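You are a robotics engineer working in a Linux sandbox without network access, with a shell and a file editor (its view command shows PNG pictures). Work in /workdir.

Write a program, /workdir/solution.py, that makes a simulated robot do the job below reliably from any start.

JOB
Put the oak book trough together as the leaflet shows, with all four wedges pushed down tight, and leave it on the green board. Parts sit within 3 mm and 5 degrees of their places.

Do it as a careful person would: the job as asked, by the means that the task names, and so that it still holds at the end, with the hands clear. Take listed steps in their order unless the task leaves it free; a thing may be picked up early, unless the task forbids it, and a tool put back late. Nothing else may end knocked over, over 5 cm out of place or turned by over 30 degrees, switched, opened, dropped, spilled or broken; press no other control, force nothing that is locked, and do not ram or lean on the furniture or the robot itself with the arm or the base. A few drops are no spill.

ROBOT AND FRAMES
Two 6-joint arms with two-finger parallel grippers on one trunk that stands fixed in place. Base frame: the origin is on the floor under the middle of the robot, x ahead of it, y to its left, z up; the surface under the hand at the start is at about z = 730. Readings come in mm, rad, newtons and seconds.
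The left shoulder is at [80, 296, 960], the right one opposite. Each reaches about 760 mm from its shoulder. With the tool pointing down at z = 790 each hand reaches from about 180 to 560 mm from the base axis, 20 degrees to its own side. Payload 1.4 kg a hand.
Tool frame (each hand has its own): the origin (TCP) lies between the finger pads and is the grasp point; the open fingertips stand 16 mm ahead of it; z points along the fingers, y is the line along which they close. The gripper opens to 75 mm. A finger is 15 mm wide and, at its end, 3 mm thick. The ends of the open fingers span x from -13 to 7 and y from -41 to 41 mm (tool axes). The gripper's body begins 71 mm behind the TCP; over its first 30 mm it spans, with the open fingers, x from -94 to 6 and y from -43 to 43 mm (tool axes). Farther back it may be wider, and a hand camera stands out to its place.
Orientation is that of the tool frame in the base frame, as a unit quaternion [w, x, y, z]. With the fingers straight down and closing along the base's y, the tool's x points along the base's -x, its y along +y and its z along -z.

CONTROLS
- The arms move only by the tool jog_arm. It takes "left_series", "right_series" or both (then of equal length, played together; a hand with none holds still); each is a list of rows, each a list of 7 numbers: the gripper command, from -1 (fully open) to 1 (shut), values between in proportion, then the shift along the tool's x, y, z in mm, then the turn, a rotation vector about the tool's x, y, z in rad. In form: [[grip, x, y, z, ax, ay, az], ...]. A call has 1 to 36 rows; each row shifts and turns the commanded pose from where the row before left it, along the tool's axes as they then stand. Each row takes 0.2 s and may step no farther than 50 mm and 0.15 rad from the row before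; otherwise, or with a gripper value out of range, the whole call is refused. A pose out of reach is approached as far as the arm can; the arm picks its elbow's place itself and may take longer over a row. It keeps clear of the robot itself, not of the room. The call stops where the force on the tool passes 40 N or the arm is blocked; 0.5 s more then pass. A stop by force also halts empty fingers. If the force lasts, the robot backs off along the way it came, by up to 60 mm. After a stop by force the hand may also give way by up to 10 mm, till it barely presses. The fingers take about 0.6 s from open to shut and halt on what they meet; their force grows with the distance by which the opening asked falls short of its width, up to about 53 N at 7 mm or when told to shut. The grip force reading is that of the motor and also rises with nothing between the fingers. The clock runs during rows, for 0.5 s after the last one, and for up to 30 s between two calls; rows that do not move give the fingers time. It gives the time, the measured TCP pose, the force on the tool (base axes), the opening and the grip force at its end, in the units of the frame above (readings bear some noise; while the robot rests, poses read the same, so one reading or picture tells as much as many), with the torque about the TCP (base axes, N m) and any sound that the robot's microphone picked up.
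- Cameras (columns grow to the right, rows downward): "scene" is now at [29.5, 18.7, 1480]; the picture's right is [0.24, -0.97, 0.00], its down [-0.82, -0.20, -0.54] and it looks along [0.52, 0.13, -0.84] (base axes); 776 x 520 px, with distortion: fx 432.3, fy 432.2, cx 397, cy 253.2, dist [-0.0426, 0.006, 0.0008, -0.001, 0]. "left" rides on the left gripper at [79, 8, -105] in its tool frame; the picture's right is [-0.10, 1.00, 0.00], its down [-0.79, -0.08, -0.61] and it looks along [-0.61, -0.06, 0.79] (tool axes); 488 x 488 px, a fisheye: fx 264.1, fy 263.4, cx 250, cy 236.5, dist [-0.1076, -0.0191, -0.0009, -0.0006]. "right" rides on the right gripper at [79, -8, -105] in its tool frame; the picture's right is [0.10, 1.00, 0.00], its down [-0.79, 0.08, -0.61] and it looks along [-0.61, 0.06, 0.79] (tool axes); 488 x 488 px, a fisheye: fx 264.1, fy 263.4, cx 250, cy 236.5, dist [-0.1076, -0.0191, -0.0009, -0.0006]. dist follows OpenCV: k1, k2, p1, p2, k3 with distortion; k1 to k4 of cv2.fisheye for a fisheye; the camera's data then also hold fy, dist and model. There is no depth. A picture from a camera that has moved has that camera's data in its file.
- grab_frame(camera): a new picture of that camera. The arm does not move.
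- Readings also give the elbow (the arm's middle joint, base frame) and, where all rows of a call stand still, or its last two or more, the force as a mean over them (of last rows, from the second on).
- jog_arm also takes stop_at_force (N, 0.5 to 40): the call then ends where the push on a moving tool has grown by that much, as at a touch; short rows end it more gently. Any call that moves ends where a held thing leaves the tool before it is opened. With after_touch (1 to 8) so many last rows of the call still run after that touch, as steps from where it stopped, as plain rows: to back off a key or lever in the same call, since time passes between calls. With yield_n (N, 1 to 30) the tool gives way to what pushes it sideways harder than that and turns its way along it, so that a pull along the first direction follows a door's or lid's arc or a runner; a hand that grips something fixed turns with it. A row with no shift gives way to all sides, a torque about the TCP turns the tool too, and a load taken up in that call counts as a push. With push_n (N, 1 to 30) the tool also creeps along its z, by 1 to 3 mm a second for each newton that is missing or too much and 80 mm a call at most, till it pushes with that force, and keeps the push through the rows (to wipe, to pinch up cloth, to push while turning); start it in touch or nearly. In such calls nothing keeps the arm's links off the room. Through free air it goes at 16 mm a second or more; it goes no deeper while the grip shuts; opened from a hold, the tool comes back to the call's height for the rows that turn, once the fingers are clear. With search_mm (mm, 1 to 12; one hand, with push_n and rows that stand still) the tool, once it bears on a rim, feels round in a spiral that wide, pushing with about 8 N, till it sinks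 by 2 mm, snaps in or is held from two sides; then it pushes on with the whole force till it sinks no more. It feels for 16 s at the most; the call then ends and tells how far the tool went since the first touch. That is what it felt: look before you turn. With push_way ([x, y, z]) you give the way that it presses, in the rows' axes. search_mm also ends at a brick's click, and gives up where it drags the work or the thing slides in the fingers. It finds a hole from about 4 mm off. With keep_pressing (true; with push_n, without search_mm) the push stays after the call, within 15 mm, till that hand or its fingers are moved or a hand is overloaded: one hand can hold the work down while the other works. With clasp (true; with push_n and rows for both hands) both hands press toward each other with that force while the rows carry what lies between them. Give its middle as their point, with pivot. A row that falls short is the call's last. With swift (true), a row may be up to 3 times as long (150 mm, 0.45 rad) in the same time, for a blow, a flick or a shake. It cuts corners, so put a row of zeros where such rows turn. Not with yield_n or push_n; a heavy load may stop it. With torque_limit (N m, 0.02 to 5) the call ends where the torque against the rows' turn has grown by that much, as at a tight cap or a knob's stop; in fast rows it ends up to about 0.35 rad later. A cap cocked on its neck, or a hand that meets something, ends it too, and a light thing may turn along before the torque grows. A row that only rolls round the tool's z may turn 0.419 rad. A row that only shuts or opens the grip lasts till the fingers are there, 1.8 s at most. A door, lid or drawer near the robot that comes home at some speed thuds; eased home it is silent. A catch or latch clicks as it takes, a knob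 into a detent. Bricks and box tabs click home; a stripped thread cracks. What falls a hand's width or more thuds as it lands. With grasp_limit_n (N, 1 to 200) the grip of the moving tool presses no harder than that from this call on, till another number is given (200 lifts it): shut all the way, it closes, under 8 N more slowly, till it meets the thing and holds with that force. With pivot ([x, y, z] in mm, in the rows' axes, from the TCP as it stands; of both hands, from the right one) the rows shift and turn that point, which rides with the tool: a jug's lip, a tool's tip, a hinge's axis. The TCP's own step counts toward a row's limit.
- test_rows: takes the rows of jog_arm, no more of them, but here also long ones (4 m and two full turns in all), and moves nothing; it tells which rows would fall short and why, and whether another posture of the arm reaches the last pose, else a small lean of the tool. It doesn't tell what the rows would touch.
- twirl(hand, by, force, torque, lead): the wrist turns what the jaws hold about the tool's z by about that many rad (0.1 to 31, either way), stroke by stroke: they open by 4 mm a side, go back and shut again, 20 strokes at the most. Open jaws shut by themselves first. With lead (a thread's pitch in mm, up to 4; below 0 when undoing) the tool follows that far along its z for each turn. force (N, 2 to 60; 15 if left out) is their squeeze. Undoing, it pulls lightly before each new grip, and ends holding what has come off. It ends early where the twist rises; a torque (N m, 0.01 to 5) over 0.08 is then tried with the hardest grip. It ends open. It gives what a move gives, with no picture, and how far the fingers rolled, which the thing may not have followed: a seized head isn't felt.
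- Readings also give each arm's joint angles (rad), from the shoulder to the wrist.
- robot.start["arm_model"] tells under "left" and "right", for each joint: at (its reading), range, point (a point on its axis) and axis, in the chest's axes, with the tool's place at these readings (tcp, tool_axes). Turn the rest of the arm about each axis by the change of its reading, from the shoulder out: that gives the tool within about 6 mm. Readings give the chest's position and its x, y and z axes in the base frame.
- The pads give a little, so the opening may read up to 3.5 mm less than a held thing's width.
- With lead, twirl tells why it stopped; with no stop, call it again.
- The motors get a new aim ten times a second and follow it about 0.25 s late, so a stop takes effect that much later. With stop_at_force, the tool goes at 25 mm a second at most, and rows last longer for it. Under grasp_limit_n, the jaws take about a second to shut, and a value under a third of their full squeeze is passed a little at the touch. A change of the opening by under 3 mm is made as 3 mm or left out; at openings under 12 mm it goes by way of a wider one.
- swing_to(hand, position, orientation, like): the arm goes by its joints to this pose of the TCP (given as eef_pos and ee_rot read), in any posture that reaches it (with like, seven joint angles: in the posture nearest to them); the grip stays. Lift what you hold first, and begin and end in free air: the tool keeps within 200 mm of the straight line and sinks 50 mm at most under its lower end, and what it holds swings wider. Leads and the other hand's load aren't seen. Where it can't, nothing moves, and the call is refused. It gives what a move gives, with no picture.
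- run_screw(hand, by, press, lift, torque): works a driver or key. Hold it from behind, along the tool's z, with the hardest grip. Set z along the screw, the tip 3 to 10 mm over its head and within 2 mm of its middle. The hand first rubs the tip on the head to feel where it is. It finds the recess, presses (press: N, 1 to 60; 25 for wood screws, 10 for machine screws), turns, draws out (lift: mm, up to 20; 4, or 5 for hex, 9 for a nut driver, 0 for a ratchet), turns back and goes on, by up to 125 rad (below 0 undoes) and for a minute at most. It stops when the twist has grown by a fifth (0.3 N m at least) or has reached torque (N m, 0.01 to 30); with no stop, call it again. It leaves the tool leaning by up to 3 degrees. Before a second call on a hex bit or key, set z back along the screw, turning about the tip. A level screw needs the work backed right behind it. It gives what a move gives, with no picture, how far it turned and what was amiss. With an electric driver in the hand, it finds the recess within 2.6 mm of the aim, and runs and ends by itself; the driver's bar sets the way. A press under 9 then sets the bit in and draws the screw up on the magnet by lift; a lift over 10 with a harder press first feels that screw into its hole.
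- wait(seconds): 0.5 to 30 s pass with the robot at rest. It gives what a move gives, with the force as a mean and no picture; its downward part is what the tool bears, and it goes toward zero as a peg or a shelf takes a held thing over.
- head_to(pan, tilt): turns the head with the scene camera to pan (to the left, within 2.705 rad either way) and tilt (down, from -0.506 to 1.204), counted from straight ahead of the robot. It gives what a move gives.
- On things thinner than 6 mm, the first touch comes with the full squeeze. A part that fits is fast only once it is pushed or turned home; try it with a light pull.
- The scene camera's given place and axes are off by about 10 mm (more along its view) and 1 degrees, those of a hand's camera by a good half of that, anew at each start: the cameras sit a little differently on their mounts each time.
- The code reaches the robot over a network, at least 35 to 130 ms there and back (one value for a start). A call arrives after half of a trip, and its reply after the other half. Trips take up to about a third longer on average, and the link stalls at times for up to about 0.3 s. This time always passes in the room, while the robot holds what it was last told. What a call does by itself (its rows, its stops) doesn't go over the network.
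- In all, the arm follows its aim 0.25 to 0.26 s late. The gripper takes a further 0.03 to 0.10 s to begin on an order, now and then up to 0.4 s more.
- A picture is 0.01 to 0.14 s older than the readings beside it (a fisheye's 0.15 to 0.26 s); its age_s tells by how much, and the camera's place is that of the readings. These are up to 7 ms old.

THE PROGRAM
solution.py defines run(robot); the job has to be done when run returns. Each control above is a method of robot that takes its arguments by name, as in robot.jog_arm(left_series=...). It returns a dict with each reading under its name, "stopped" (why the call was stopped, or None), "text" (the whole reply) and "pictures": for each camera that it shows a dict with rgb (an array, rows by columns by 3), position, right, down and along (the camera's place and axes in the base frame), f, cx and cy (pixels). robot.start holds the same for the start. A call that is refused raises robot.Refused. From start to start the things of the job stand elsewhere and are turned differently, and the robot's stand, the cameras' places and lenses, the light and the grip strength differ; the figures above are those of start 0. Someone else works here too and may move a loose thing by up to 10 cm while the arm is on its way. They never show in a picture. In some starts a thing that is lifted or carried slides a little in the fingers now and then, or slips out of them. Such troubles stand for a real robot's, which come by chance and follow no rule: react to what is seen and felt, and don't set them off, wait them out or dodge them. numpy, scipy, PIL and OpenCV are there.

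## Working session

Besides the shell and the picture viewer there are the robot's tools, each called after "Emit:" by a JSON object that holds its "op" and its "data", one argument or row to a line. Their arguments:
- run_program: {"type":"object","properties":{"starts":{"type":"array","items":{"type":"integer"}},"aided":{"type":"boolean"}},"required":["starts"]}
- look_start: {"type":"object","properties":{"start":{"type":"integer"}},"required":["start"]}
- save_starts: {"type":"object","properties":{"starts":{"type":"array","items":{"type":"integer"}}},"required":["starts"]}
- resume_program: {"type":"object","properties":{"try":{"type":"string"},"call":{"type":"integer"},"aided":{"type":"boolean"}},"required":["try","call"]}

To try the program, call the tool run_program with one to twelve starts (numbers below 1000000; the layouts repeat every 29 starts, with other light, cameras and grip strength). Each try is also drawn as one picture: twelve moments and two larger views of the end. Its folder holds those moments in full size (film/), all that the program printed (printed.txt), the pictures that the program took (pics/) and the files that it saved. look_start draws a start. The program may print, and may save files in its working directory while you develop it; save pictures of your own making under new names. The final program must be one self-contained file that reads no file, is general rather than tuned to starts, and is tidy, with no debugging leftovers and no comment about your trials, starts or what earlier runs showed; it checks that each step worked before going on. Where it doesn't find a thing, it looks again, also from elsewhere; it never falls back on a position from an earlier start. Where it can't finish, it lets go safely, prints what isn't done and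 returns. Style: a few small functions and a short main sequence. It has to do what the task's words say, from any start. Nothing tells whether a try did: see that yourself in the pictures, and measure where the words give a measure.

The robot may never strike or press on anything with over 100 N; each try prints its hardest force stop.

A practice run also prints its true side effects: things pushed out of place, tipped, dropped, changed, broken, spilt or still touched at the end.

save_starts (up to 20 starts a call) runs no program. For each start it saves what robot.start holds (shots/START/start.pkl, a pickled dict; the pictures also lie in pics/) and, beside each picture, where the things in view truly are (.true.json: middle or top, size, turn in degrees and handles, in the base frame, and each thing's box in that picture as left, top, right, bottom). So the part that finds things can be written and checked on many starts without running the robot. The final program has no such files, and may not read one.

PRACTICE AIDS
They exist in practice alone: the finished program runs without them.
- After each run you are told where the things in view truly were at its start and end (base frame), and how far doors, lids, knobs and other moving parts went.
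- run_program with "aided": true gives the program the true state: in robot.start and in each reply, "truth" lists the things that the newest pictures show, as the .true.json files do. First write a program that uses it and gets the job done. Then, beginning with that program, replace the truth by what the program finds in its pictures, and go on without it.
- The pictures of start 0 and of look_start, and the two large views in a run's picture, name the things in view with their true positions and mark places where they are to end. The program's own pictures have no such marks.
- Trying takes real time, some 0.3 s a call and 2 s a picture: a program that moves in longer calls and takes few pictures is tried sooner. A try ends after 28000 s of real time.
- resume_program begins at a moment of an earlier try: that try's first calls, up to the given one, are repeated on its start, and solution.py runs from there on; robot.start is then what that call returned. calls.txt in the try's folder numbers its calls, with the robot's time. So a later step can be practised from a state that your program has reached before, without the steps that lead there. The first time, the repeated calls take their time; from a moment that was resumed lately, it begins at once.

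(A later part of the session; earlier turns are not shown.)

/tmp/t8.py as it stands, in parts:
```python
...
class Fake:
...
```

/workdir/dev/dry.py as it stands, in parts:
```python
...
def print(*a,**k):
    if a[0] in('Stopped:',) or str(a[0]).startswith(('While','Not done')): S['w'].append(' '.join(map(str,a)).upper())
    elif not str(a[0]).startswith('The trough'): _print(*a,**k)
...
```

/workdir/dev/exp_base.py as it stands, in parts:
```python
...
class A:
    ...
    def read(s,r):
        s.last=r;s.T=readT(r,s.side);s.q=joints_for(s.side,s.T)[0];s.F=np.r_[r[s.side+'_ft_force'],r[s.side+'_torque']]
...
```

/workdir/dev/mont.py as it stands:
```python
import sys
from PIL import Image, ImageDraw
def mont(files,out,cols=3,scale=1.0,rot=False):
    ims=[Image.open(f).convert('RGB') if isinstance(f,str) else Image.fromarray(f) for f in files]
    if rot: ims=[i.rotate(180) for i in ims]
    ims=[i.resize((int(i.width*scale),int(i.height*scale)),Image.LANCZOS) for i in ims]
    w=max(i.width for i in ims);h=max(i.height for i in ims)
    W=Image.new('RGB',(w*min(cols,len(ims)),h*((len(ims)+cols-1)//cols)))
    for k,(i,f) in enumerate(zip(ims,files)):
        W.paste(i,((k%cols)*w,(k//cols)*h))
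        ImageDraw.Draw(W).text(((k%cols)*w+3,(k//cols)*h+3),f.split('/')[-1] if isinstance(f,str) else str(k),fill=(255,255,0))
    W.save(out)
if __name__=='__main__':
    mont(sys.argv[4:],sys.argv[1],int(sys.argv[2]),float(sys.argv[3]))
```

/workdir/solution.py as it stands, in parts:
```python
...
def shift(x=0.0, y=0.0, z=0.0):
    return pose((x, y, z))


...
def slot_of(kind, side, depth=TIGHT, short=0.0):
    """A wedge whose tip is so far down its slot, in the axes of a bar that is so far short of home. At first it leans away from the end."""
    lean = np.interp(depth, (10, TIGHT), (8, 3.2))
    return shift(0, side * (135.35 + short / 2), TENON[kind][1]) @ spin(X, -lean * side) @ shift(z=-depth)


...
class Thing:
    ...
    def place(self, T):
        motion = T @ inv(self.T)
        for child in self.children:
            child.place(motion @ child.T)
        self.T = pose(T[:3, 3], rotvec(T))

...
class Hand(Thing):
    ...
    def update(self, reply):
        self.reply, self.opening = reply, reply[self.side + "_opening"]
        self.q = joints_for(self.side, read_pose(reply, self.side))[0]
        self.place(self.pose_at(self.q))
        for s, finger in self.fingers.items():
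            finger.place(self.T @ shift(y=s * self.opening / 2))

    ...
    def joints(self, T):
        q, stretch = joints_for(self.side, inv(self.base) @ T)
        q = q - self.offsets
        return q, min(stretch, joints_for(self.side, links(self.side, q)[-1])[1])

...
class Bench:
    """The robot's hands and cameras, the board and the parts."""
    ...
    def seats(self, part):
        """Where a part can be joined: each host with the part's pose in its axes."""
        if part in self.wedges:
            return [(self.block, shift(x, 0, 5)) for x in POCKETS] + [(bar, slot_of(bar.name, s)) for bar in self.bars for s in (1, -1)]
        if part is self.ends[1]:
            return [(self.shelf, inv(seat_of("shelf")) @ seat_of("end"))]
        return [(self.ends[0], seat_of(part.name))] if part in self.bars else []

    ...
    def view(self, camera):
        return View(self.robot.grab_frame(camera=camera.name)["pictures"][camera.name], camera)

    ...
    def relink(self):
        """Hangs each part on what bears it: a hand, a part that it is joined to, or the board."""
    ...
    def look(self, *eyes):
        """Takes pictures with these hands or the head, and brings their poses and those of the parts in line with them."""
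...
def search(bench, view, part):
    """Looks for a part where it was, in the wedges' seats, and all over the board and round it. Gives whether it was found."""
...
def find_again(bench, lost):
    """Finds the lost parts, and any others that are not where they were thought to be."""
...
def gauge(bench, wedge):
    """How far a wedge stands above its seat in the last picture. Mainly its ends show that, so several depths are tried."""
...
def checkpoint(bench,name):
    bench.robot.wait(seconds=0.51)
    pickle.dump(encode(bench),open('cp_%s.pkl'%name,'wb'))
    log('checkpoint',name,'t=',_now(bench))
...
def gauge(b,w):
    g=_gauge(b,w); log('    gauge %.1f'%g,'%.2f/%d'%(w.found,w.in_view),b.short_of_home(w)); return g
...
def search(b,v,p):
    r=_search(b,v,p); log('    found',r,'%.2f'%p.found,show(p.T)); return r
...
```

```bash
cd /workdir; cat dev/dbg.py; cat dev/build.py; cat /tmp/t8.py; cat dev/lib.py
```

```text
def overlay(view, things, blockers=(), scale=2, crop=None):
    im=cv2.resize(view.lens['rgb'],None,fx=scale,fy=scale,interpolation=cv2.INTER_CUBIC)
    solid=[(t.T,t.shape) for t in [*things,*blockers]]
    for t in things:
        idx,outl=visible_edges(view,t,solid)
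        if not len(idx): continue
        pts,miss,rate,w=match_edges(view,t,idx,outl,2)
        px=(view.project(pts)[0]+.5)*scale-.5
        for p,m,ww,o in zip(px,miss,w,outl):
            col=(255,0,0) if ww<.05 or abs(m)>1.3 else ((0,255,255) if o else (0,0,255))
            cv2.circle(im,(int(round(p[0]*16)),int(round(p[1]*16))),12 if scale<3 else 16,col,-1,cv2.LINE_AA,4)
    if crop is not None: im=im[crop[1]*scale:crop[3]*scale,crop[0]*scale:crop[2]*scale]
    return im
def show(T): return np.r_[T[:3,3],np.degrees(rotvec(T))].round(2)
np.set_printoptions(precision=2, suppress=True, linewidth=170)
def encode(bench,extra=None):
    objs=[bench]; shapes={**SHAPES,**FINGERS,'palm':PALM}
    def enc(x):
        if x is bench.robot: return ('@r',0)
        if isinstance(x,(Thing,Bench)):
            if not any(o is x for o in objs): objs.append(x)
            return ('@o',[i for i,o in enumerate(objs) if o is x][0])
        if isinstance(x,Shape): return ('@s',[k for k,v in shapes.items() if v is x][0])
        if isinstance(x,(list,tuple)): return type(x)(enc(y) for y in x)
        if isinstance(x,dict): return {enc(k):enc(v) for k,v in x.items() if not(isinstance(k,str) and k in('pictures','text','truth'))}
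        if isinstance(x,np.ndarray): return x.copy()
        return x
    out=[]; ex=enc(extra)
    while len(out)<len(objs): o=objs[len(out)]; out.append((type(o).__name__,enc(o.__dict__)))
    return out,ex
def decode(state,robot):
    data,ex=state; objs=[object.__new__(globals()[n]) for n,_ in data]; shapes={**SHAPES,**FINGERS,'palm':PALM}
    def dec(x):
        if isinstance(x,tuple) and len(x)==2 and isinstance(x[0],str) and x[0] in('@o','@s','@r'): return objs[x[1]] if x[0]=='@o' else robot if x[0]=='@r' else shapes[x[1]]
        if isinstance(x,(list,tuple)): return type(x)(dec(y) for y in x)
        if isinstance(x,dict): return {dec(k):dec(v) for k,v in x.items()}
        if isinstance(x,np.ndarray): return x.copy()
        return x
    for o,(_,d) in zip(objs,data): o.__dict__.update(dec(d))
    return objs[0],dec(ex)
import sys,glob,base64
# build.py [test.py [checkpoint.pkl]] ; no args: the clean final program
src=''.join(open(f).read() for f in sorted(glob.glob('/workdir/src/[a-z]_*.py')))
if len(sys.argv)>1:
    src+='\n'+open('/workdir/dev/dbg.py').read()+open('/workdir/dev/hooks.py').read()
    if len(sys.argv)>2: src+='\nBLOB=%r\n'%base64.b64encode(open(sys.argv[2],'rb').read())
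    src+=open(sys.argv[1]).read()
open('/workdir/solution.py','w').write(src); compile(src,'solution.py','exec')
import pickle,glob,time
exec(compile(open('/workdir/solution.py').read(),'solution.py','exec'))
def pics(path): return {n:{**p,'rgb':cv2.imdecode(p['rgb'],1)} for n,p in pickle.load(open(path,'rb'))[1]}
class Fake:
    class Refused(Exception): pass
    def __init__(s,k):
        s.start=pickle.load(open('/workdir/shots/%d/start.pkl'%k,'rb')); s.r=dict(s.start); s.r['stopped']=None; s.r['text']=''; s.p=dict(s.start['pictures']); s.p.update(pics('/workdir/runs/027_start%d/s000.pkl'%k))
    def grab_frame(s,camera): return {**s.r,'pictures':s.p}
    def wait(s,seconds): return s.r
    def jog_arm(s,**k):
        for side in SIDES:
            if side+'_series' in k:
                T=read_pose(s.r,side)
                for r in k[side+'_series']: T=T@pose(r[1:4],r[4:]); assert norm(r[1:4])<50 and norm(r[4:])<0.15,r
                x,y,z,w=Rotation.from_matrix(T[:3,:3]).as_quat(); s.r={**s.r,side+'_eef_pos':T[:3,3].tolist(),side+'_ee_rot':[w,x,y,z]}
        return s.r
r=Fake(4); t=time.time(); run(r); print(time.time()-t)
def upgrade(b):
    for t in [b.board,b.head]+b.parts+list(b.hands)+[h.camera for h in b.hands]: t.handled=t in b.parts[:3]
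    b.head.attach(None,0.5,0.05); b.head.camera=Thing('scene',b.head.T,parent=b.head); b.bars=b.shelf,b.rail; b.tight=[]
    for h in b.hands: h.width=18
    return b
for f in sorted(glob.glob('/workdir/runs/027_*/s???.pkl')):
    if f.endswith('s000.pkl') or 'start6' in f: continue
    k=int(f.split('start')[1].split('/')[0]); r=Fake(k); r.p.update(pics(f)); b=upgrade(decode(pickle.load(open(f,'rb'))[0],r)[0])
    t=time.time(); n=len(b.joints); viewpoints=lambda b:[b.view(b.head.camera)]
    try: find_again(b,[]); res='ok'
    except Trouble as e: res=str(e)
    print(f[14:],res,n,len(b.joints),' '.join('%s%.2f/%d'%(p.name[0],p.found,p.in_view) for p in b.parts),'%.1fs'%(time.time()-t))
b.look(b.left,b.right,b.head); b.left.push(b.left.at,np.array([0,0,-18.]))
import glob, pickle, sys, json, time
sys.path.insert(0,'/workdir/dev')
from mont import mont
for _f in sorted(glob.glob('/workdir/src/[a-y]_*.py'))+['/workdir/dev/dbg.py','/workdir/dev/calib.py']:
    exec(compile(open(_f).read(),_f,'exec'))
def truth_things(tr):
    out=[]
    for t in tr:
        k={'green board':'board','trough shelf':'shelf','trough rail':'rail','trough end':'end','dark wedge':'wedge','wedge block':'block'}.get(t['name'])
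        if k:
            c=np.array(t.get('centre',t.get('top')),float); c[2]={'board':740,'shelf':749,'rail':762,'end':740,'wedge':745,'block':740}[k]
            out.append(Thing(k,pose(c,[0,0,np.radians(t['yaw']+90)]),SHAPES[k]))
    return out
class FakeRobot:
    def __init__(s,pics): s.pics={n:{**p,'rgb':cv2.imdecode(p['rgb'],1)} for n,p in pics}
    def grab_frame(s,camera): return {'pictures':s.pics}
def load_look(path):
    state,pics=pickle.load(open(path,'rb')); r=FakeRobot(pics)
    b,(hands,k)=decode(state,r); return b,hands,k
def draw(b,hands,out='/tmp/a.png',scale=2,crop=None):
    ims=[overlay(b.view(getattr(h,'camera',h)),[b.board]+b.parts,b.blockers(),scale)[::-1,::-1] for h in hands]
    if crop: ims=[im[crop[1]*scale:crop[3]*scale,crop[0]*scale:crop[2]*scale] for im in ims]
    mont([np.ascontiguousarray(i) for i in ims],out,2)
```

```bash
cd /workdir; python3 - <<'E'
s=open('dev/dbg.py').read()
s=s.replace("        if x is bench.robot: return ('@r',0)\n","        if x is bench.robot: return ('@r',0)\n        if isinstance(x,View): return None\n")
open('dev/dbg.py','w').write(s)
E
python3 dev/build.py /tmp/empty.py; cat dev/dry.py; cat > /tmp/t9.py <<'E'
import pickle,glob,time,runpy,cv2,numpy as np
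G=runpy.run_path('/workdir/solution.py'); g=G['run'].__globals__; globals().update(G)
exec(open('/tmp/t8.py').read().split('\n',2)[2].split('r=Fake(4)')[0])
r=Fake(4); t=time.time(); G['run'](r); print(time.time()-t)
E
mkdir -p /tmp/w; cd /tmp/w; rm -f *; timeout 550 python3 /tmp/t9.py 2>&1 | tail -20; tail -30 log.txt
```

```text
# ideal-robot dry run: checks the planning for reach and collisions
exec(open('/workdir/dev/lib.py').read())
exec(compile(open('/workdir/src/z_main.py').read(),'z_main','exec'))
B=pickle.load(open('/workdir/dev/boards.pkl','rb'))
V=len(sys.argv)==2
_print=print
def print(*a,**k):
    if a[0] in('Stopped:',) or str(a[0]).startswith(('While','Not done')): S['w'].append(' '.join(map(str,a)).upper())
    elif not str(a[0]).startswith('The trough'): _print(*a,**k)
class Dry:
    Refused=KeyError
    def __init__(s,k): s.start=pickle.load(open('/workdir/shots/%d/start.pkl'%k,'rb'))
S={}
def setq(h,q):
    h.q=np.array(q); h.place(h.pose_at(h.q))
    for s,f in h.fingers.items(): f.place(h.T@shift(y=s*h.opening/2))
def ctx():
    f=sys._getframe(2); n=[]
    while f:
        if f.f_code.co_name not in('glide','follow','<module>','run','<lambda>','settle','dry','assemble','fasten','supply_wedge'): n.append(f.f_code.co_name)
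        f=f.f_back
    return '/'.join(n[::-1])
def reach(h,path): return min(min(joints_for(h.side,links(h.side,q)[-1])[1],(q-LOW).min(),(HIGH-q).min()) for q in path)
def follow(h,path):
    b=S['b']; c=ctx(); S['t']+=0.2*len(path)+0.9
    m=reach(h,path)
    skip=[]
    contact=not c.endswith('travel')
    if contact and h.load: skip=list(h.load.family())
    g=min(clearance(b,h,h.pose_at(q),skip=skip,alone=contact and 'hand_over' in c) for q in path)
    if V: print('  %-50s %s n=%d reach %.2f gap %.1f'%(c,h.side[0],len(path),m,g),show(h.pose_at(path[-1]))[:3].round())
    if m<0.055: S['w'].append('%s %s reach %.2f'%(c,h.side[0],m))
    if g<(0.5 if c.endswith(('drive','release','take')) else 2.5 if contact else 4) and not (c.endswith('release') and len(path)==1) and not c.endswith('draw_wedge/take'): S['w'].append('%s %s gap %.1f'%(c,h.side[0],g))
    setq(h,path[-1])
    if 'event' in S: S['event'](b,h,c)
Hand.follow=follow
def play(h,path):
    S['t']+=0.2*len(path)+0.7; m=reach(h,path)
    g=min((TRUNK.distance(c)-r).min() for c,r in (h.balls(links(h.side,q)[-1],h.opening) for q in path))
    if m<0.02 or g<3: S['w'].append('push %s reach %.2f trunk %.0f'%(h.side[0],m,g))
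Hand.play=play
def settle(h,T,*a,**k): S['t']+=2; follow(h,[h.joints(T)[0]])
Hand.settle=settle
def setop(h,mm):
    f=sys._getframe(1); S['t']+=1.2
    h.opening=max(mm,width_at(f.f_locals['part'],f.f_locals['grasp'])-1) if f.f_code.co_name=='take' else min(mm,75); setq(h,h.q)
Hand.set_opening=setop
def look(b,*hands):
    b.relink(); S['t']+=0.7; S['p']+=len(hands); b.views=[None]
    for p in b.parts: p.found=1
    if b.ends[1] in b.joints and not b.left.load and not b.right.load:
        e=b.ends[0]; mo=flat(e.T)@inv(e.T); root=e.lineage()[-1]; root.place(mo@root.T); b.ends[1].place(e.T@seat_of('end'))
    return 1
Bench.look=look
def gauge(b,w): return b.short_of_home(w)[2]
def find_again(b,lost): rejoin(b)
def survey(b):
    S['b']=b; T=B[S['k']]; b.board.place(T)
    for p,P in zip(b.parts,(shift(35,0,9),shift(-105,0,22),shift(30,245),shift(30,-245),shift(0,-335))): p.place(T@P)
    for h in b.hands: setq(h,h.joints(shift(290,440*h.sign,1000)@tool(-45*h.sign,25))[0])
    if 'tweak' in S: S['tweak'](b)
_choose=choose
def choose(o,r):
    x=_choose(o,r); c=sys._getframe(1).f_code.co_name
    if sys._getframe(2).f_code.co_name=='ratings': return x
    if V: print('   choose',c,'%.2f'%x[1],show(inv(S['b'].board.T)@(x[0][0] if c=='hand_over' else x[0])).round() if c not in('best_grasp','travel','make_way') else '')
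    if x[1]<0.5 and c!='best_grasp': S['w'].append('choose %s %.2f'%(c,x[1]))
    return x
_take=take
def take(b,h,p,g):
    if p.name=='rail': S['pitch']=round(np.degrees(np.arccos(-(p.T@g)[2,2])))
    _take(b,h,p,g)
def dry(k):
    S.update(k=k,t=0,p=0,w=[]); t=time.time()
    run(Dry(k))
    _print(k,B[k][:2,3].round(),'t=%d pics=%d cpu=%d rail %s'%(S['t'],S['p'],time.time()-t,S.get('pitch')),'; '.join(dict.fromkeys(S['w'])),flush=True)
if __name__=='__main__':
    for k in (map(int,sys.argv[1:]) if sys.argv[1:] else range(29)): dry(k)
Stopped: the right hand's camera does not make out the board
Not done: putting the shelf on; wedging the shelf on the left; putting the rail on; wedging the rail on the left; putting the end on; wedging the shelf on the right; wedging the rail on the right
31.83382248878479
park left hand
park right hand
search shelf
    found True 0.98 [478.13 -27.3  749.     0.     0.    -0.41]
search rail
    found True 0.99 [337.33 -25.97 762.     0.     0.    -0.45]
search end
    found True 0.92 [474.79 218.14 740.     0.     0.    -0.18]
search end
    found True 0.96 [ 471.22 -272.87  740.      0.      0.     -0.63]
search block
    found True 1.00 [ 440.54 -363.19  740.      0.      0.     -0.66]
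PRINT Stopped: the right hand's camera does not make out the board
park right hand
park left hand
PRINT Not done: putting the shelf on; wedging the shelf on the left; putting the rail on; wedging the rail on the left; putting the end on; wedging the shelf on the right; wedging the rail on the right
PRINT 31.83382248878479
```

```bash
cd /tmp/w; cat > /tmp/t9.py <<'E'
import pickle,glob,time,runpy,cv2,numpy as np
src=open('/workdir/solution.py').read()+'''
def run(robot):
    b=Bench(robot); b.board.place(shift(440,-30,740))
    for p,P in zip(b.parts,(shift(35,0,9),shift(-105,0,22),shift(30,245),shift(30,-245),shift(0,-335))): p.place(b.board.T@P)
    b.look(b.left); b.look(b.left,b.right,b.head); b.view(b.head.camera); checkpoint(b,'x')
    b.joints[b.shelf]=b.seats(b.shelf)[0]; b.joints[b.wedges[0]]=b.shelf,slot_of('shelf',1); b.relink()
    def join():
        b.look(b.left)
    join(); gauge(b,b.wedges[0]); search(b,b.views[0],b.rail)
    b.joints[b.ends[1]]=b.seats(b.ends[1])[0]; b.joints[b.rail]=b.seats(b.rail)[0]; join()
    try: find_again(b,[b.rail])
    except Trouble as e: print('While',e)
'''
open('/tmp/w/s2.py','w').write(src)
G=runpy.run_path('/tmp/w/s2.py'); globals().update({k:v for k,v in G.items() if k!='print'})
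exec(open('/tmp/t8.py').read().split('\n',2)[2].split('r=Fake(4)')[0])
r=Fake(4); t=time.time(); runpy.run_path('/tmp/w/s2.py')['run'](r); print(time.time()-t)
E
timeout 550 python3 /tmp/t9.py 2>&1 | tail -20; tail -30 log.txt | cut -c1-200
```

```text
8.44855284690857
  look 0 t=0 (0.4s) 0.95 l[-0.9 -9.6 -7.1  3.2 -1.9 -1. ] s0.99/94 r0.99/75 e0.96/55 e0.92/25
  look 1 t=0 (1.6s) 0.95 l[ 0.1  0.4 -1.3 -0.1 -0.1 -0. ] r[ 0.  13.9 -1.   3.8  4.8 -0.4] h[-0.6 -0.1 -1.1 -0.   0.2  0.1] s0.97/156 r0.99/126 e0.96/75 e0.95/96 b1.00/34 w1.00/17
checkpoint x t= 0.0
  look 2 t=0 (0.6s) 0.87 l[-0.4 -0.5  0.8  0.1 -0.   0. ] s1.00/70 r0.99/75 e0.17/35 e0.92/25
       tilt -0.1 s L48.2 [-0.8 -0.9] ws+1 5.7
    gauge 5.7 0.00/10 [-0.4  -2.    5.72  3.27 -0.06 -0.32]
search rail
    found True 0.97 [334.98 -30.41 762.     0.     0.     0.15]
  look 3 t=0 (1.7s) 0.64 l[ 1.  -0.   1.7  0.1  0.3 -0. ] s1.00/63 r0.29/69 e0.21/34 e0.05/40
       tilt -0.9 s L48.9 [-4.8 -5.6] R48.0 r L47.7 [2.5 1.7] R51.8 ws+1 5.7
find_again
search end
    found True 0.94 [ 470.5  -276.7   740.      0.      0.     -0.34]
search end
    found True 0.94 [472.11 217.16 740.     0.     0.    -0.19]
search rail
    found True 0.98 [334.79 -28.53 762.     0.     0.    -0.26]
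```

Emit:
{"op": "run_program", "data": {
  "starts": [40,41,42,43,44,45,46,47,48,49,50,51],
  "aided": true
}}

```text
start 40: the program ran to its end; ended at 1150 s after 1044 calls; force stops 0; side effects: trough end1 is still touched; picture: runs/030_start40/film.png
truly, at the start (base frame, mm): green board top [530.0, 100.0, 740.0], turned -90.0 degrees; trough shelf middle [565.0, 100.0, 749.0], turned -90.0 degrees; trough rail middle [425.0, 100.0, 762.0], turned -90.0 degrees; trough end middle [560.0, 345.0, 808.0], turned -90.0 degrees; dark wedge middle [470.0, -235.0, 777.0], turned -90.0 degrees; dark wedge middle [510.0, -235.0, 777.0], turned -90.0 degrees; trough end middle [560.0, -145.0, 808.0], turned -90.0 degrees; dark wedge middle [550.0, -235.0, 777.0], turned -90.0 degrees; dark wedge middle [590.0, -235.0, 777.0], turned -90.0 degrees; book trough parts board middle [530.0, 100.0, 735.0], turned -90.0 degrees; turned knob middle [675.0, -562.0, 923.0], turned -90.0 degrees; split spindle middle [664.0, -485.0, 812.0], turned -90.0 degrees; spindle middle [675.0, -610.0, 826.0], turned -90.0 degrees; top rail middle [675.0, -680.0, 896.0], turned -90.0 degrees; spindle middle [675.0, -657.0, 826.0], turned -90.0 degrees; wedge block middle [530.0, -235.0, 755.0], turned -90.0 degrees
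truly, at the end (base frame, mm): green board top [530.0, 100.0, 740.0], turned -90.0 degrees; trough shelf middle [428.0, 77.0, 779.0], turned -84.0 degrees; trough rail middle [494.0, 83.0, 845.0], turned -84.0 degrees; trough end middle [437.0, 197.0, 808.0], turned -84.0 degrees; dark wedge middle [414.0, 211.0, 777.0], turned -84.0 degrees; dark wedge middle [480.0, 217.0, 843.0], turned -84.0 degrees; trough end middle [464.0, -83.0, 808.0], turned -88.0 degrees; dark wedge middle [501.0, -242.0, 777.0], turned -99.0 degrees; dark wedge middle [540.0, -248.0, 777.0], turned -99.0 degrees; wedge block middle [481.0, -239.0, 755.0], turned -99.0 degrees; book trough parts board middle [530.0, 100.0, 735.0], turned -90.0 degrees; book trough leaflet middle [860.0, 9.0, 863.0], turned -84.0 degrees
While putting the end on: the end does not enter
cap

start 41: the program ran to its end; ended at 974 s after 755 calls; force stops 0; side effects: none; picture: runs/030_start41/film.png
truly, at the start (base frame, mm): green board top [442.0, -38.0, 740.0], turned -91.0 degrees; trough shelf middle [477.0, -38.0, 749.0], turned -91.0 degrees; trough rail middle [337.0, -36.0, 762.0], turned -91.0 degrees; trough end middle [476.0, 207.0, 808.0], turned -91.0 degrees; dark wedge middle [377.0, -372.0, 777.0], turned -91.0 degrees; dark wedge middle [417.0, -373.0, 777.0], turned -91.0 degrees; trough end middle [468.0, -283.0, 808.0], turned -91.0 degrees; dark wedge middle [457.0, -373.0, 777.0], turned -91.0 degrees; dark wedge middle [497.0, -374.0, 777.0], turned -91.0 degrees; book trough parts board middle [442.0, -38.0, 735.0], turned -91.0 degrees; wedge block middle [437.0, -373.0, 755.0], turned -91.0 degrees; turned knob middle [575.0, -662.0, 923.0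], turned -90.0 degrees; split spindle middle [564.0, -585.0, 812.0], turned -90.0 degrees
truly, at the end (base frame, mm): green board top [442.0, -38.0, 740.0], turned -91.0 degrees; trough shelf middle [443.0, 128.0, 779.0], turned -65.0 degrees; trough rail middle [503.0, 156.0, 845.0], turned -65.0 degrees; trough end middle [411.0, 244.0, 808.0], turned -65.0 degrees; dark wedge middle [386.0, 249.0, 776.0], turned -65.0 degrees; dark wedge middle [445.0, 277.0, 842.0], turned -65.0 degrees; trough end middle [532.0, -9.0, 808.0], turned -68.0 degrees; dark wedge middle [409.0, -345.0, 777.0], turned -115.0 degrees; dark wedge middle [446.0, -362.0, 777.0], turned -115.0 degrees; wedge block middle [391.0, -336.0, 755.0], turned -115.0 degrees; split spindle middle [564.0, -585.0, 812.0], turned -90.0 degrees; turned knob middle [575.0, -662.0, 923.0], turned -90.0 degrees; split spindle middle [616.0, -585.0, 812.0], turned 10.0 degrees; spindle block middle [590.0, -585.0, 741.0], turned -90.0 degrees; spindle middle [575.0, -710.0, 826.0], turned -90.0 degrees
Stopped: putting the end on fails again and again
Not done: putting the end on; wedging the shelf on the right; wedging the rail on the right; wedging the shelf on the left; wedging the rail on the left; putting the wedge block back

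start 42: the program ran to its end; ended at 602 s after 498 calls; force stops 0; side effects: none; picture: runs/030_start42/film.png
truly, at the start (base frame, mm): green board top [433.0, 46.0, 740.0], turned -90.0 degrees; trough shelf middle [468.0, 46.0, 749.0], turned -90.0 degrees; trough rail middle [328.0, 45.0, 762.0], turned -90.0 degrees; trough end middle [462.0, 291.0, 808.0], turned -90.0 degrees; dark wedge middle [376.0, -290.0, 777.0], turned -90.0 degrees; dark wedge middle [416.0, -290.0, 777.0], turned -90.0 degrees; trough end middle [465.0, -199.0, 808.0], turned -90.0 degrees; dark wedge middle [456.0, -289.0, 777.0], turned -90.0 degrees; dark wedge middle [496.0, -289.0, 777.0], turned -90.0 degrees; wedge block middle [436.0, -289.0, 755.0], turned -90.0 degrees; book trough parts board middle [433.0, 46.0, 735.0], turned -90.0 degrees; split spindle middle [564.0, -485.0, 812.0], turned -90.0 degrees; split spindle middle [616.0, -485.0, 812.0], turned 10.0 degrees; turned knob middle [575.0, -562.0, 923.0], turned -90.0 degrees; spindle block middle [590.0, -485.0, 741.0], turned -90.0 degrees
truly, at the end (base frame, mm): green board top [434.0, 45.0, 740.0], turned -90.0 degrees; trough shelf middle [447.0, 182.0, 767.0], turned -80.0 degrees; trough rail middle [328.0, 45.0, 762.0], turned -90.0 degrees; trough end middle [447.0, 306.0, 808.0], turned -80.0 degrees; dark wedge middle [365.0, -244.0, 777.0], turned -96.0 degrees; dark wedge middle [404.0, -249.0, 777.0], turned -96.0 degrees; trough end middle [465.0, -199.0, 808.0], turned -90.0 degrees; dark wedge middle [444.0, -254.0, 777.0], turned -97.0 degrees; dark wedge middle [484.0, -256.0, 778.0], turned -97.0 degrees; turned knob middle [575.0, -562.0, 923.0],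 turned -90.0 degrees; split spindle middle [564.0, -485.0, 812.0], turned -90.0 degrees; wedge block middle [424.0, -251.0, 755.0], turned -97.0 degrees; spindle middle [575.0, -610.0, 826.0], turned -90.0 degrees; top rail middle [575.0, -680.0, 896.0], turned -90.0 degrees; split spindle middle [616.0, -485.0, 812.0], turned 10.0 degrees; spindle middle [575.0, -657.0, 826.0], turned -90.0 degrees
While wedging the shelf on the left: the right hand was stopped: stopped in row 6 (right hand): the held thing left the tool; the commanded pose is now the measured one
While wedging the shelf on the left: the wedge is not where it was
While wedging the shelf on the left: the left hand missed the wedge
While wedging the shelf on the left: the right hand cannot get at the wedge
Stopped: putting the shelf on fails again and again
Not done: putting the shelf on; wedging the shelf on the left; putting the rail on; wedging the rail on the left; putting the end on; wedging the shelf on the right; wedging the rail on the right; putting the wedge block back

start 43: the program ran to its end; ended at 1150 s after 1026 calls; force stops 0; side effects: trough end0 is still touched; picture: runs/030_start43/film.png
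truly, at the start (base frame, mm): green board top [436.0, 106.0, 740.0], turned -89.0 degrees; trough shelf middle [471.0, 107.0, 749.0], turned -89.0 degrees; trough rail middle [331.0, 104.0, 762.0], turned -89.0 degrees; trough end middle [460.0, 352.0, 808.0], turned -89.0 degrees; dark wedge middle [384.0, -230.0, 777.0], turned -89.0 degrees; dark wedge middle [424.0, -229.0, 777.0], turned -89.0 degrees; trough end middle [472.0, -138.0, 808.0], turned -89.0 degrees; dark wedge middle [464.0, -228.0, 777.0], turned -89.0 degrees; dark wedge middle [504.0, -227.0, 777.0], turned -89.0 degrees; book trough parts board middle [436.0, 106.0, 735.0], turned -89.0 degrees; turned knob middle [575.0, -612.0, 923.0], turned -90.0 degrees; split spindle middle [564.0, -535.0, 812.0], turned -90.0 degrees; wedge block middle [444.0, -229.0, 755.0], turned -89.0 degrees; split spindle middle [616.0, -535.0, 812.0], turned 10.0 degrees; spindle middle [575.0, -660.0, 826.0], turned -90.0 degrees; spindle block middle [590.0, -535.0, 741.0], turned -90.0 degrees
truly, at the end (base frame, mm): green board top [436.0, 106.0, 740.0], turned -89.0 degrees; trough shelf middle [377.0, 64.0, 779.0], turned -84.0 degrees; trough rail middle [442.0, 71.0, 845.0], turned -84.0 degrees; trough end middle [385.0, 185.0, 808.0], turned -85.0 degrees; dark wedge middle [363.0, 198.0, 777.0], turned -85.0 degrees; trough end middle [414.0, -96.0, 808.0], turned -89.0 degrees; dark wedge middle [465.0, -236.0, 777.0], turned -96.0 degrees; dark wedge middle [505.0, -240.0, 777.0], turned -96.0 degrees; book trough parts board middle [436.0, 106.0, 735.0], turned -89.0 degrees; wedge block middle [445.0, -234.0, 755.0], turned -96.0 degrees; book trough leaflet middle [762.0, 0.0, 863.0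], turned -95.0 degrees
While putting the rail on: the right hand was stopped: stopped in row 6 (right hand): the held thing left the tool; the commanded pose is now the measured one
While putting the rail on: the rail does not enter
While putting the rail on: the rail does not enter
cap

start 44: the program ran to its end; ended at 765 s after 504 calls; force stops 0; side effects: none; picture: runs/030_start44/film.png
truly, at the start (base frame, mm): green board top [382.0, 92.0, 740.0], turned -89.0 degrees; trough shelf middle [417.0, 93.0, 749.0], turned -89.0 degrees; trough rail middle [277.0, 90.0, 762.0], turned -89.0 degrees; trough end middle [406.0, 338.0, 808.0], turned -89.0 degrees; dark wedge middle [329.0, -244.0, 777.0], turned -89.0 degrees; dark wedge middle [369.0, -243.0, 777.0], turned -89.0 degrees; trough end middle [417.0, -152.0, 808.0], turned -89.0 degrees; dark wedge middle [409.0, -242.0, 777.0], turned -89.0 degrees; dark wedge middle [449.0, -241.0, 777.0], turned -89.0 degrees; book trough parts board middle [382.0, 92.0, 735.0], turned -89.0 degrees; wedge block middle [389.0, -243.0, 755.0], turned -89.0 degrees; book trough leaflet middle [696.0, 169.0, 863.0], turned -95.0 degrees
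truly, at the end (base frame, mm): green board top [382.0, 91.0, 740.0], turned -89.0 degrees; trough shelf middle [475.0, -146.0, 767.0], turned -66.0 degrees; trough rail middle [277.0, 89.0, 762.0], turned -89.0 degrees; trough end middle [447.0, -31.0, 809.0], turned -67.0 degrees; dark wedge middle [420.0, -20.0, 803.0], turned -66.0 degrees; dark wedge middle [371.0, -246.0, 777.0], turned -96.0 degrees; trough end middle [412.0, -185.0, 808.0], turned -125.0 degrees; dark wedge middle [411.0, -251.0, 777.0], turned -96.0 degrees; dark wedge middle [452.0, -255.0, 777.0], turned -96.0 degrees; turned knob middle [525.0, -562.0, 923.0], turned -90.0 degrees; split spindle middle [514.0, -485.0, 812.0], turned -90.0 degrees; wedge block middle [391.0, -248.0, 755.0], turned -96.0 degrees; split spindle middle [566.0, -485.0, 812.0], turned 10.0 degrees; spindle middle [525.0, -610.0, 826.0], turned -90.0 degrees; top rail middle [525.0, -680.0, 896.0], turned -90.0 degrees; spindle block middle [540.0, -485.0, 741.0], turned -90.0 degrees
While wedging the shelf on the left: the wedge has moved
While wedging the shelf on the left: the wedge is not where it was
While wedging the shelf on the left: the end was not found
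While putting the shelf on: the right hand cannot get at the shelf
While putting the shelf on: the right hand cannot get at the shelf
cap

start 45: the program ran to its end; ended at 344 s after 278 calls; force stops 0; side effects: none; picture: runs/030_start45/film.png
truly, at the start (base frame, mm): green board top [483.0, 5.0, 740.0], turned -89.0 degrees; trough shelf middle [518.0, 6.0, 749.0], turned -89.0 degrees; trough rail middle [378.0, 2.0, 762.0], turned -89.0 degrees; trough end middle [508.0, 250.0, 808.0], turned -89.0 degrees; dark wedge middle [431.0, -331.0, 777.0], turned -89.0 degrees; dark wedge middle [471.0, -331.0, 777.0], turned -89.0 degrees; trough end middle [519.0, -240.0, 808.0], turned -89.0 degrees; dark wedge middle [511.0, -330.0, 777.0], turned -89.0 degrees; dark wedge middle [551.0, -329.0, 777.0], turned -89.0 degrees; book trough parts board middle [483.0, 5.0, 735.0], turned -89.0 degrees; wedge block middle [491.0, -330.0, 755.0], turned -89.0 degrees; turned knob middle [625.0, -662.0, 923.0], turned -90.0 degrees; split spindle middle [614.0, -585.0, 812.0], turned -90.0 degrees
truly, at the end (base frame, mm): green board top [483.0, 5.0, 740.0], turned -89.0 degrees; trough shelf middle [478.0, 99.0, 767.0], turned -89.0 degrees; trough rail middle [378.0, 2.0, 762.0], turned -89.0 degrees; trough end middle [496.0, 218.0, 809.0], turned -88.0 degrees; dark wedge middle [481.0, 232.0, 823.0], turned -88.0 degrees; dark wedge middle [423.0, -310.0, 777.0], turned -105.0 degrees; trough end middle [519.0, -240.0, 808.0], turned -89.0 degrees; dark wedge middle [462.0, -320.0, 777.0], turned -105.0 degrees; dark wedge middle [501.0, -331.0, 777.0], turned -105.0 degrees; wedge block middle [442.0, -315.0, 755.0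], turned -105.0 degrees; split spindle middle [614.0, -585.0, 812.0], turned -90.0 degrees; turned knob middle [625.0, -662.0, 923.0], turned -90.0 degrees
While wedging the shelf on the left: the wedge has moved
While wedging the shelf on the left: the right hand cannot get at the wedge
While wedging the shelf on the left: the right hand cannot get at the wedge
While wedging the shelf on the left: the right hand cannot get at the wedge
While wedging the shelf on the left: the right hand cannot get at the wedge
cap

start 46: the program ran to its end; ended at 1127 s after 876 calls; force stops 0; side effects: none; picture: runs/030_start46/film.png
truly, at the start (base frame, mm): green board top [527.0, 101.0, 740.0], turned -89.0 degrees; trough shelf middle [562.0, 102.0, 749.0], turned -89.0 degrees; trough rail middle [422.0, 100.0, 762.0], turned -89.0 degrees; trough end middle [554.0, 347.0, 808.0], turned -89.0 degrees; dark wedge middle [471.0, -234.0, 777.0], turned -89.0 degrees; dark wedge middle [511.0, -234.0, 777.0], turned -89.0 degrees; trough end middle [560.0, -143.0, 808.0], turned -89.0 degrees; dark wedge middle [551.0, -233.0, 777.0], turned -89.0 degrees; dark wedge middle [591.0, -233.0, 777.0], turned -89.0 degrees; book trough parts board middle [527.0, 101.0, 735.0], turned -89.0 degrees; turned knob middle [675.0, -612.0, 923.0], turned -90.0 degrees; split spindle middle [664.0, -535.0, 812.0], turned -90.0 degrees; spindle middle [675.0, -660.0, 826.0], turned -90.0 degrees; wedge block middle [531.0, -234.0, 755.0], turned -89.0 degrees; top rail middle [675.0, -730.0, 896.0], turned -90.0 degrees; split spindle middle [716.0, -535.0, 812.0], turned 10.0 degrees
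truly, at the end (base frame, mm): trough shelf middle [476.0, 60.0, 779.0], turned -88.0 degrees; trough rail middle [542.0, 62.0, 845.0], turned -88.0 degrees; trough end middle [493.0, 179.0, 808.0], turned -88.0 degrees; dark wedge middle [472.0, 194.0, 777.0], turned -88.0 degrees; dark wedge middle [538.0, 196.0, 843.0], turned -88.0 degrees; trough end middle [502.0, -72.0, 808.0], turned -89.0 degrees; dark wedge middle [503.0, -222.0, 777.0], turned -98.0 degrees; dark wedge middle [543.0, -227.0, 777.0], turned -98.0 degrees; wedge block middle [484.0, -219.0, 755.0], turned -98.0 degrees; split spindle middle [664.0, -535.0, 812.0], turned -90.0 degrees; turned knob middle [675.0, -612.0, 923.0], turned -90.0 degrees
While putting the rail on: the left hand was stopped: stopped in row 36 (left hand): the arm was blocked; the commanded pose is now the measured one
While putting the rail on: the rail is not where it was
While putting the rail on: the left hand was stopped: stopped in row 36 (left hand): the arm was blocked; the commanded pose is now the measured one
While putting the rail on: the right hand cannot get at the rail
While putting the rail on: the right hand cannot reach its place
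cap

start 47: the program ran to its end; ended at 1150 s after 1053 calls; force stops 0; side effects: trough wedge10 is still touched; picture: runs/030_start47/film.png
truly, at the start (base frame, mm): green board top [475.0, 85.0, 740.0], turned -89.0 degrees; trough shelf middle [510.0, 85.0, 749.0], turned -89.0 degrees; trough rail middle [370.0, 83.0, 762.0], turned -89.0 degrees; trough end middle [500.0, 330.0, 808.0], turned -89.0 degrees; dark wedge middle [421.0, -252.0, 777.0], turned -89.0 degrees; dark wedge middle [461.0, -251.0, 777.0], turned -89.0 degrees; trough end middle [509.0, -160.0, 808.0], turned -89.0 degrees; dark wedge middle [501.0, -250.0, 777.0], turned -89.0 degrees; dark wedge middle [541.0, -249.0, 777.0], turned -89.0 degrees; wedge block middle [481.0, -250.0, 755.0], turned -89.0 degrees; book trough parts board middle [475.0, 85.0, 735.0], turned -89.0 degrees
truly, at the end (base frame, mm): green board top [475.0, 84.0, 740.0], turned -89.0 degrees; trough shelf middle [394.0, 44.0, 779.0], turned -88.0 degrees; trough rail middle [460.0, 47.0, 845.0], turned -88.0 degrees; trough end middle [411.0, 164.0, 808.0], turned -88.0 degrees; dark wedge middle [389.0, 179.0, 776.0], turned -88.0 degrees; dark wedge middle [455.0, 181.0, 842.0], turned -88.0 degrees; trough end middle [420.0, -74.0, 808.0], turned -88.0 degrees; dark wedge middle [400.0, -94.0, 828.0], turned -87.0 degrees; wedge block middle [461.0, -255.0, 755.0], turned -97.0 degrees; book trough parts board middle [475.0, 84.0, 735.0], turned -89.0 degrees; book trough leaflet middle [770.0, -32.0, 863.0], turned -90.0 degrees
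While putting the shelf on: the shelf does not enter
While putting the end on: the right hand was stopped: stopped in row 5 (right hand): the held thing left the tool; the commanded pose is now the measured one
cap

start 48: the program ran to its end; ended at 460 s after 352 calls; force stops 0; side effects: none; picture: runs/030_start48/film.png
truly, at the start (base frame, mm): green board top [440.0, 127.0, 740.0], turned -89.0 degrees; trough shelf middle [475.0, 127.0, 749.0], turned -89.0 degrees; trough rail middle [335.0, 125.0, 762.0], turned -89.0 degrees; trough end middle [467.0, 372.0, 808.0], turned -89.0 degrees; dark wedge middle [383.0, -209.0, 777.0], turned -89.0 degrees; dark wedge middle [423.0, -209.0, 777.0], turned -89.0 degrees; trough end middle [472.0, -118.0, 808.0], turned -89.0 degrees; dark wedge middle [463.0, -208.0, 777.0], turned -89.0 degrees; dark wedge middle [503.0, -208.0, 777.0], turned -89.0 degrees; turned knob middle [575.0, -562.0, 923.0], turned -90.0 degrees; split spindle middle [564.0, -485.0, 812.0], turned -90.0 degrees; spindle middle [575.0, -610.0, 826.0], turned -90.0 degrees; top rail middle [575.0, -680.0, 896.0], turned -90.0 degrees; split spindle middle [616.0, -485.0, 812.0], turned 10.0 degrees; spindle middle [575.0, -657.0, 826.0], turned -90.0 degrees; book trough parts board middle [440.0, 127.0, 735.0], turned -89.0 degrees
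truly, at the end (base frame, mm): green board top [440.0, 126.0, 740.0], turned -89.0 degrees; trough shelf middle [427.0, 155.0, 767.0], turned -79.0 degrees; trough rail middle [335.0, 125.0, 762.0], turned -89.0 degrees; trough end middle [426.0, 274.0, 808.0], turned -78.0 degrees; dark wedge middle [401.0, 289.0, 802.0], turned -79.0 degrees; dark wedge middle [407.0, -194.0, 777.0], turned -90.0 degrees; trough end middle [472.0, -118.0, 808.0], turned -89.0 degrees; dark wedge middle [447.0, -194.0, 777.0], turned -90.0 degrees; dark wedge middle [487.0, -194.0, 777.0], turned -90.0 degrees; turned knob middle [575.0, -562.0, 923.0], turned -90.0 degrees; split spindle middle [564.0, -485.0, 812.0], turned -90.0 degrees; wedge block middle [427.0, -194.0, 755.0], turned -90.0 degrees; split spindle middle [616.0, -485.0, 812.0], turned 10.0 degrees; spindle middle [575.0, -610.0, 826.0], turned -90.0 degrees; top rail middle [575.0, -680.0, 896.0], turned -90.0 degrees; spindle block middle [590.0, -485.0, 741.0], turned -90.0 degrees
While wedging the shelf on the left: the wedge has moved
Stopped: wedging the shelf on the left fails again and again
Not done: wedging the shelf on the left; putting the rail on; wedging the rail on the left; putting the end on; wedging the shelf on the right; wedging the rail on the right

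start 49: the program ran to its end; ended at 985 s after 831 calls; force stops 0; side effects: none; picture: runs/030_start49/film.png
truly, at the start (base frame, mm): green board top [393.0, 1.0, 740.0], turned -90.0 degrees; trough shelf middle [428.0, 1.0, 749.0], turned -90.0 degrees; trough rail middle [288.0, 0.0, 762.0], turned -90.0 degrees; trough end middle [421.0, 246.0, 808.0], turned -90.0 degrees; dark wedge middle [336.0, -335.0, 777.0], turned -90.0 degrees; dark wedge middle [376.0, -334.0, 777.0], turned -90.0 degrees; trough end middle [425.0, -244.0, 808.0], turned -90.0 degrees; dark wedge middle [416.0, -334.0, 777.0], turned -90.0 degrees; dark wedge middle [456.0, -334.0, 777.0], turned -90.0 degrees; book trough parts board middle [393.0, 1.0, 735.0], turned -90.0 degrees; wedge block middle [396.0, -334.0, 755.0], turned -90.0 degrees; split spindle middle [514.0, -535.0, 812.0], turned -90.0 degrees; split spindle middle [566.0, -535.0, 812.0], turned 10.0 degrees; turned knob middle [525.0, -612.0, 923.0], turned -90.0 degrees; spindle block middle [540.0, -535.0, 741.0], turned -90.0 degrees; book trough leaflet middle [704.0, 68.0, 863.0], turned -99.0 degrees
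truly, at the end (base frame, mm): green board top [393.0, 1.0, 740.0], turned -90.0 degrees; trough shelf middle [408.0, 49.0, 779.0], turned -84.0 degrees; trough rail middle [473.0, 56.0, 845.0], turned -84.0 degrees; trough end middle [416.0, 170.0, 808.0], turned -84.0 degrees; dark wedge middle [393.0, 183.0, 776.0], turned -84.0 degrees; dark wedge middle [459.0, 190.0, 842.0], turned -84.0 degrees; trough end middle [442.0, -71.0, 808.0], turned -85.0 degrees; dark wedge middle [389.0, -327.0, 777.0], turned -115.0 degrees; dark wedge middle [426.0, -344.0, 777.0], turned -115.0 degrees; wedge block middle [371.0, -319.0, 755.0], turned -115.0 degrees; turned knob middle [525.0, -612.0, 923.0], turned -90.0 degrees; split spindle middle [514.0, -535.0, 812.0], turned -90.0 degrees; split spindle middle [566.0, -535.0, 812.0], turned 10.0 degrees; spindle middle [525.0, -660.0, 826.0], turned -90.0 degrees; spindle block middle [540.0, -535.0, 741.0], turned -90.0 degrees; top rail middle [525.0, -730.0, 896.0], turned -90.0 degrees
Stopped: putting the end on fails again and again
Not done: putting the end on; wedging the shelf on the right; wedging the rail on the right; wedging the shelf on the left; wedging the rail on the left; putting the wedge block back

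start 50: the program ran to its end; ended at 518 s after 417 calls; force stops 0; side effects: none; picture: runs/030_start50/film.png
truly, at the start (base frame, mm): green board top [481.0, 29.0, 740.0], turned -90.0 degrees; trough shelf middle [516.0, 29.0, 749.0], turned -90.0 degrees; trough rail middle [376.0, 30.0, 762.0], turned -90.0 degrees; trough end middle [512.0, 274.0, 808.0], turned -90.0 degrees; dark wedge middle [418.0, -305.0, 777.0], turned -90.0 degrees; dark wedge middle [458.0, -306.0, 777.0], turned -90.0 degrees; trough end middle [509.0, -216.0, 808.0], turned -90.0 degrees; dark wedge middle [498.0, -306.0, 777.0], turned -90.0 degrees; dark wedge middle [538.0, -306.0, 777.0], turned -90.0 degrees; book trough parts board middle [481.0, 29.0, 735.0], turned -90.0 degrees; turned knob middle [625.0, -662.0, 923.0], turned -90.0 degrees; split spindle middle [614.0, -585.0, 812.0], turned -90.0 degrees; wedge block middle [478.0, -306.0, 755.0], turned -90.0 degrees; spindle middle [625.0, -710.0, 826.0], turned -90.0 degrees; split spindle middle [666.0, -585.0, 812.0], turned 10.0 degrees; top rail middle [625.0, -780.0, 896.0], turned -90.0 degrees
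truly, at the end (base frame, mm): green board top [481.0, 29.0, 740.0], turned -90.0 degrees; trough shelf middle [478.0, 78.0, 767.0], turned -89.0 degrees; trough rail middle [376.0, 30.0, 762.0], turned -90.0 degrees; trough end middle [497.0, 196.0, 808.0], turned -89.0 degrees; dark wedge middle [476.0, 215.0, 803.0], turned -89.0 degrees; dark wedge middle [424.0, -266.0, 777.0], turned -99.0 degrees; trough end middle [509.0, -216.0, 808.0], turned -90.0 degrees; dark wedge middle [464.0, -272.0, 777.0], turned -99.0 degrees; dark wedge middle [503.0, -278.0, 777.0], turned -99.0 degrees; wedge block middle [444.0, -269.0, 755.0], turned -99.0 degrees; split spindle middle [614.0, -585.0, 812.0], turned -90.0 degrees; turned knob middle [625.0, -662.0, 923.0], turned -90.0 degrees
Stopped: wedging the shelf on the left fails again and again
Not done: wedging the shelf on the left; putting the rail on; wedging the rail on the left; putting the end on; wedging the shelf on the right; wedging the rail on the right; putting the wedge block back

start 51: the program ran to its end; ended at 479 s after 385 calls; force stops 0; side effects: none; picture: runs/030_start51/film.png
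truly, at the start (base frame, mm): green board top [492.0, -42.0, 740.0], turned -91.0 degrees; trough shelf middle [527.0, -42.0, 749.0], turned -91.0 degrees; trough rail middle [387.0, -40.0, 762.0], turned -91.0 degrees; trough end middle [525.0, 203.0, 808.0], turned -91.0 degrees; dark wedge middle [427.0, -376.0, 777.0], turned -91.0 degrees; dark wedge middle [467.0, -376.0, 777.0], turned -91.0 degrees; trough end middle [518.0, -287.0, 808.0], turned -91.0 degrees; dark wedge middle [507.0, -377.0, 777.0], turned -91.0 degrees; dark wedge middle [547.0, -377.0, 777.0], turned -91.0 degrees; wedge block middle [487.0, -377.0, 755.0], turned -91.0 degrees; split spindle middle [614.0, -635.0, 812.0], turned -90.0 degrees; turned knob middle [625.0, -712.0, 923.0], turned -90.0 degrees; spindle middle [625.0, -760.0, 826.0], turned -90.0 degrees; split spindle middle [666.0, -635.0, 812.0], turned 10.0 degrees; spindle block middle [640.0, -635.0, 741.0], turned -90.0 degrees; top rail middle [625.0, -830.0, 896.0], turned -90.0 degrees
truly, at the end (base frame, mm): green board top [492.0, -42.0, 740.0], turned -91.0 degrees; trough shelf middle [472.0, 47.0, 767.0], turned -91.0 degrees; trough rail middle [387.0, -40.0, 762.0], turned -91.0 degrees; trough end middle [495.0, 165.0, 808.0], turned -89.0 degrees; dark wedge middle [474.0, 183.0, 803.0], turned -90.0 degrees; dark wedge middle [436.0, -352.0, 777.0], turned -115.0 degrees; trough end middle [518.0, -287.0, 808.0], turned -91.0 degrees; dark wedge middle [472.0, -370.0, 777.0], turned -115.0 degrees; dark wedge middle [509.0, -386.0, 777.0], turned -115.0 degrees; wedge block middle [454.0, -361.0, 755.0], turned -115.0 degrees; split spindle middle [614.0, -635.0, 812.0], turned -90.0 degrees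; turned knob middle [625.0, -712.0, 923.0], turned -90.0 degrees
While wedging the shelf on the left: the right hand was stopped: stopped in row 5 (right hand): the held thing left the tool; the commanded pose is now the measured one
Stopped: wedging the shelf on the left fails again and again
Not done: wedging the shelf on the left; putting the rail on; wedging the rail on the left; putting the end on; wedging the shelf on the right; wedging the rail on the right; putting the wedge block back
```

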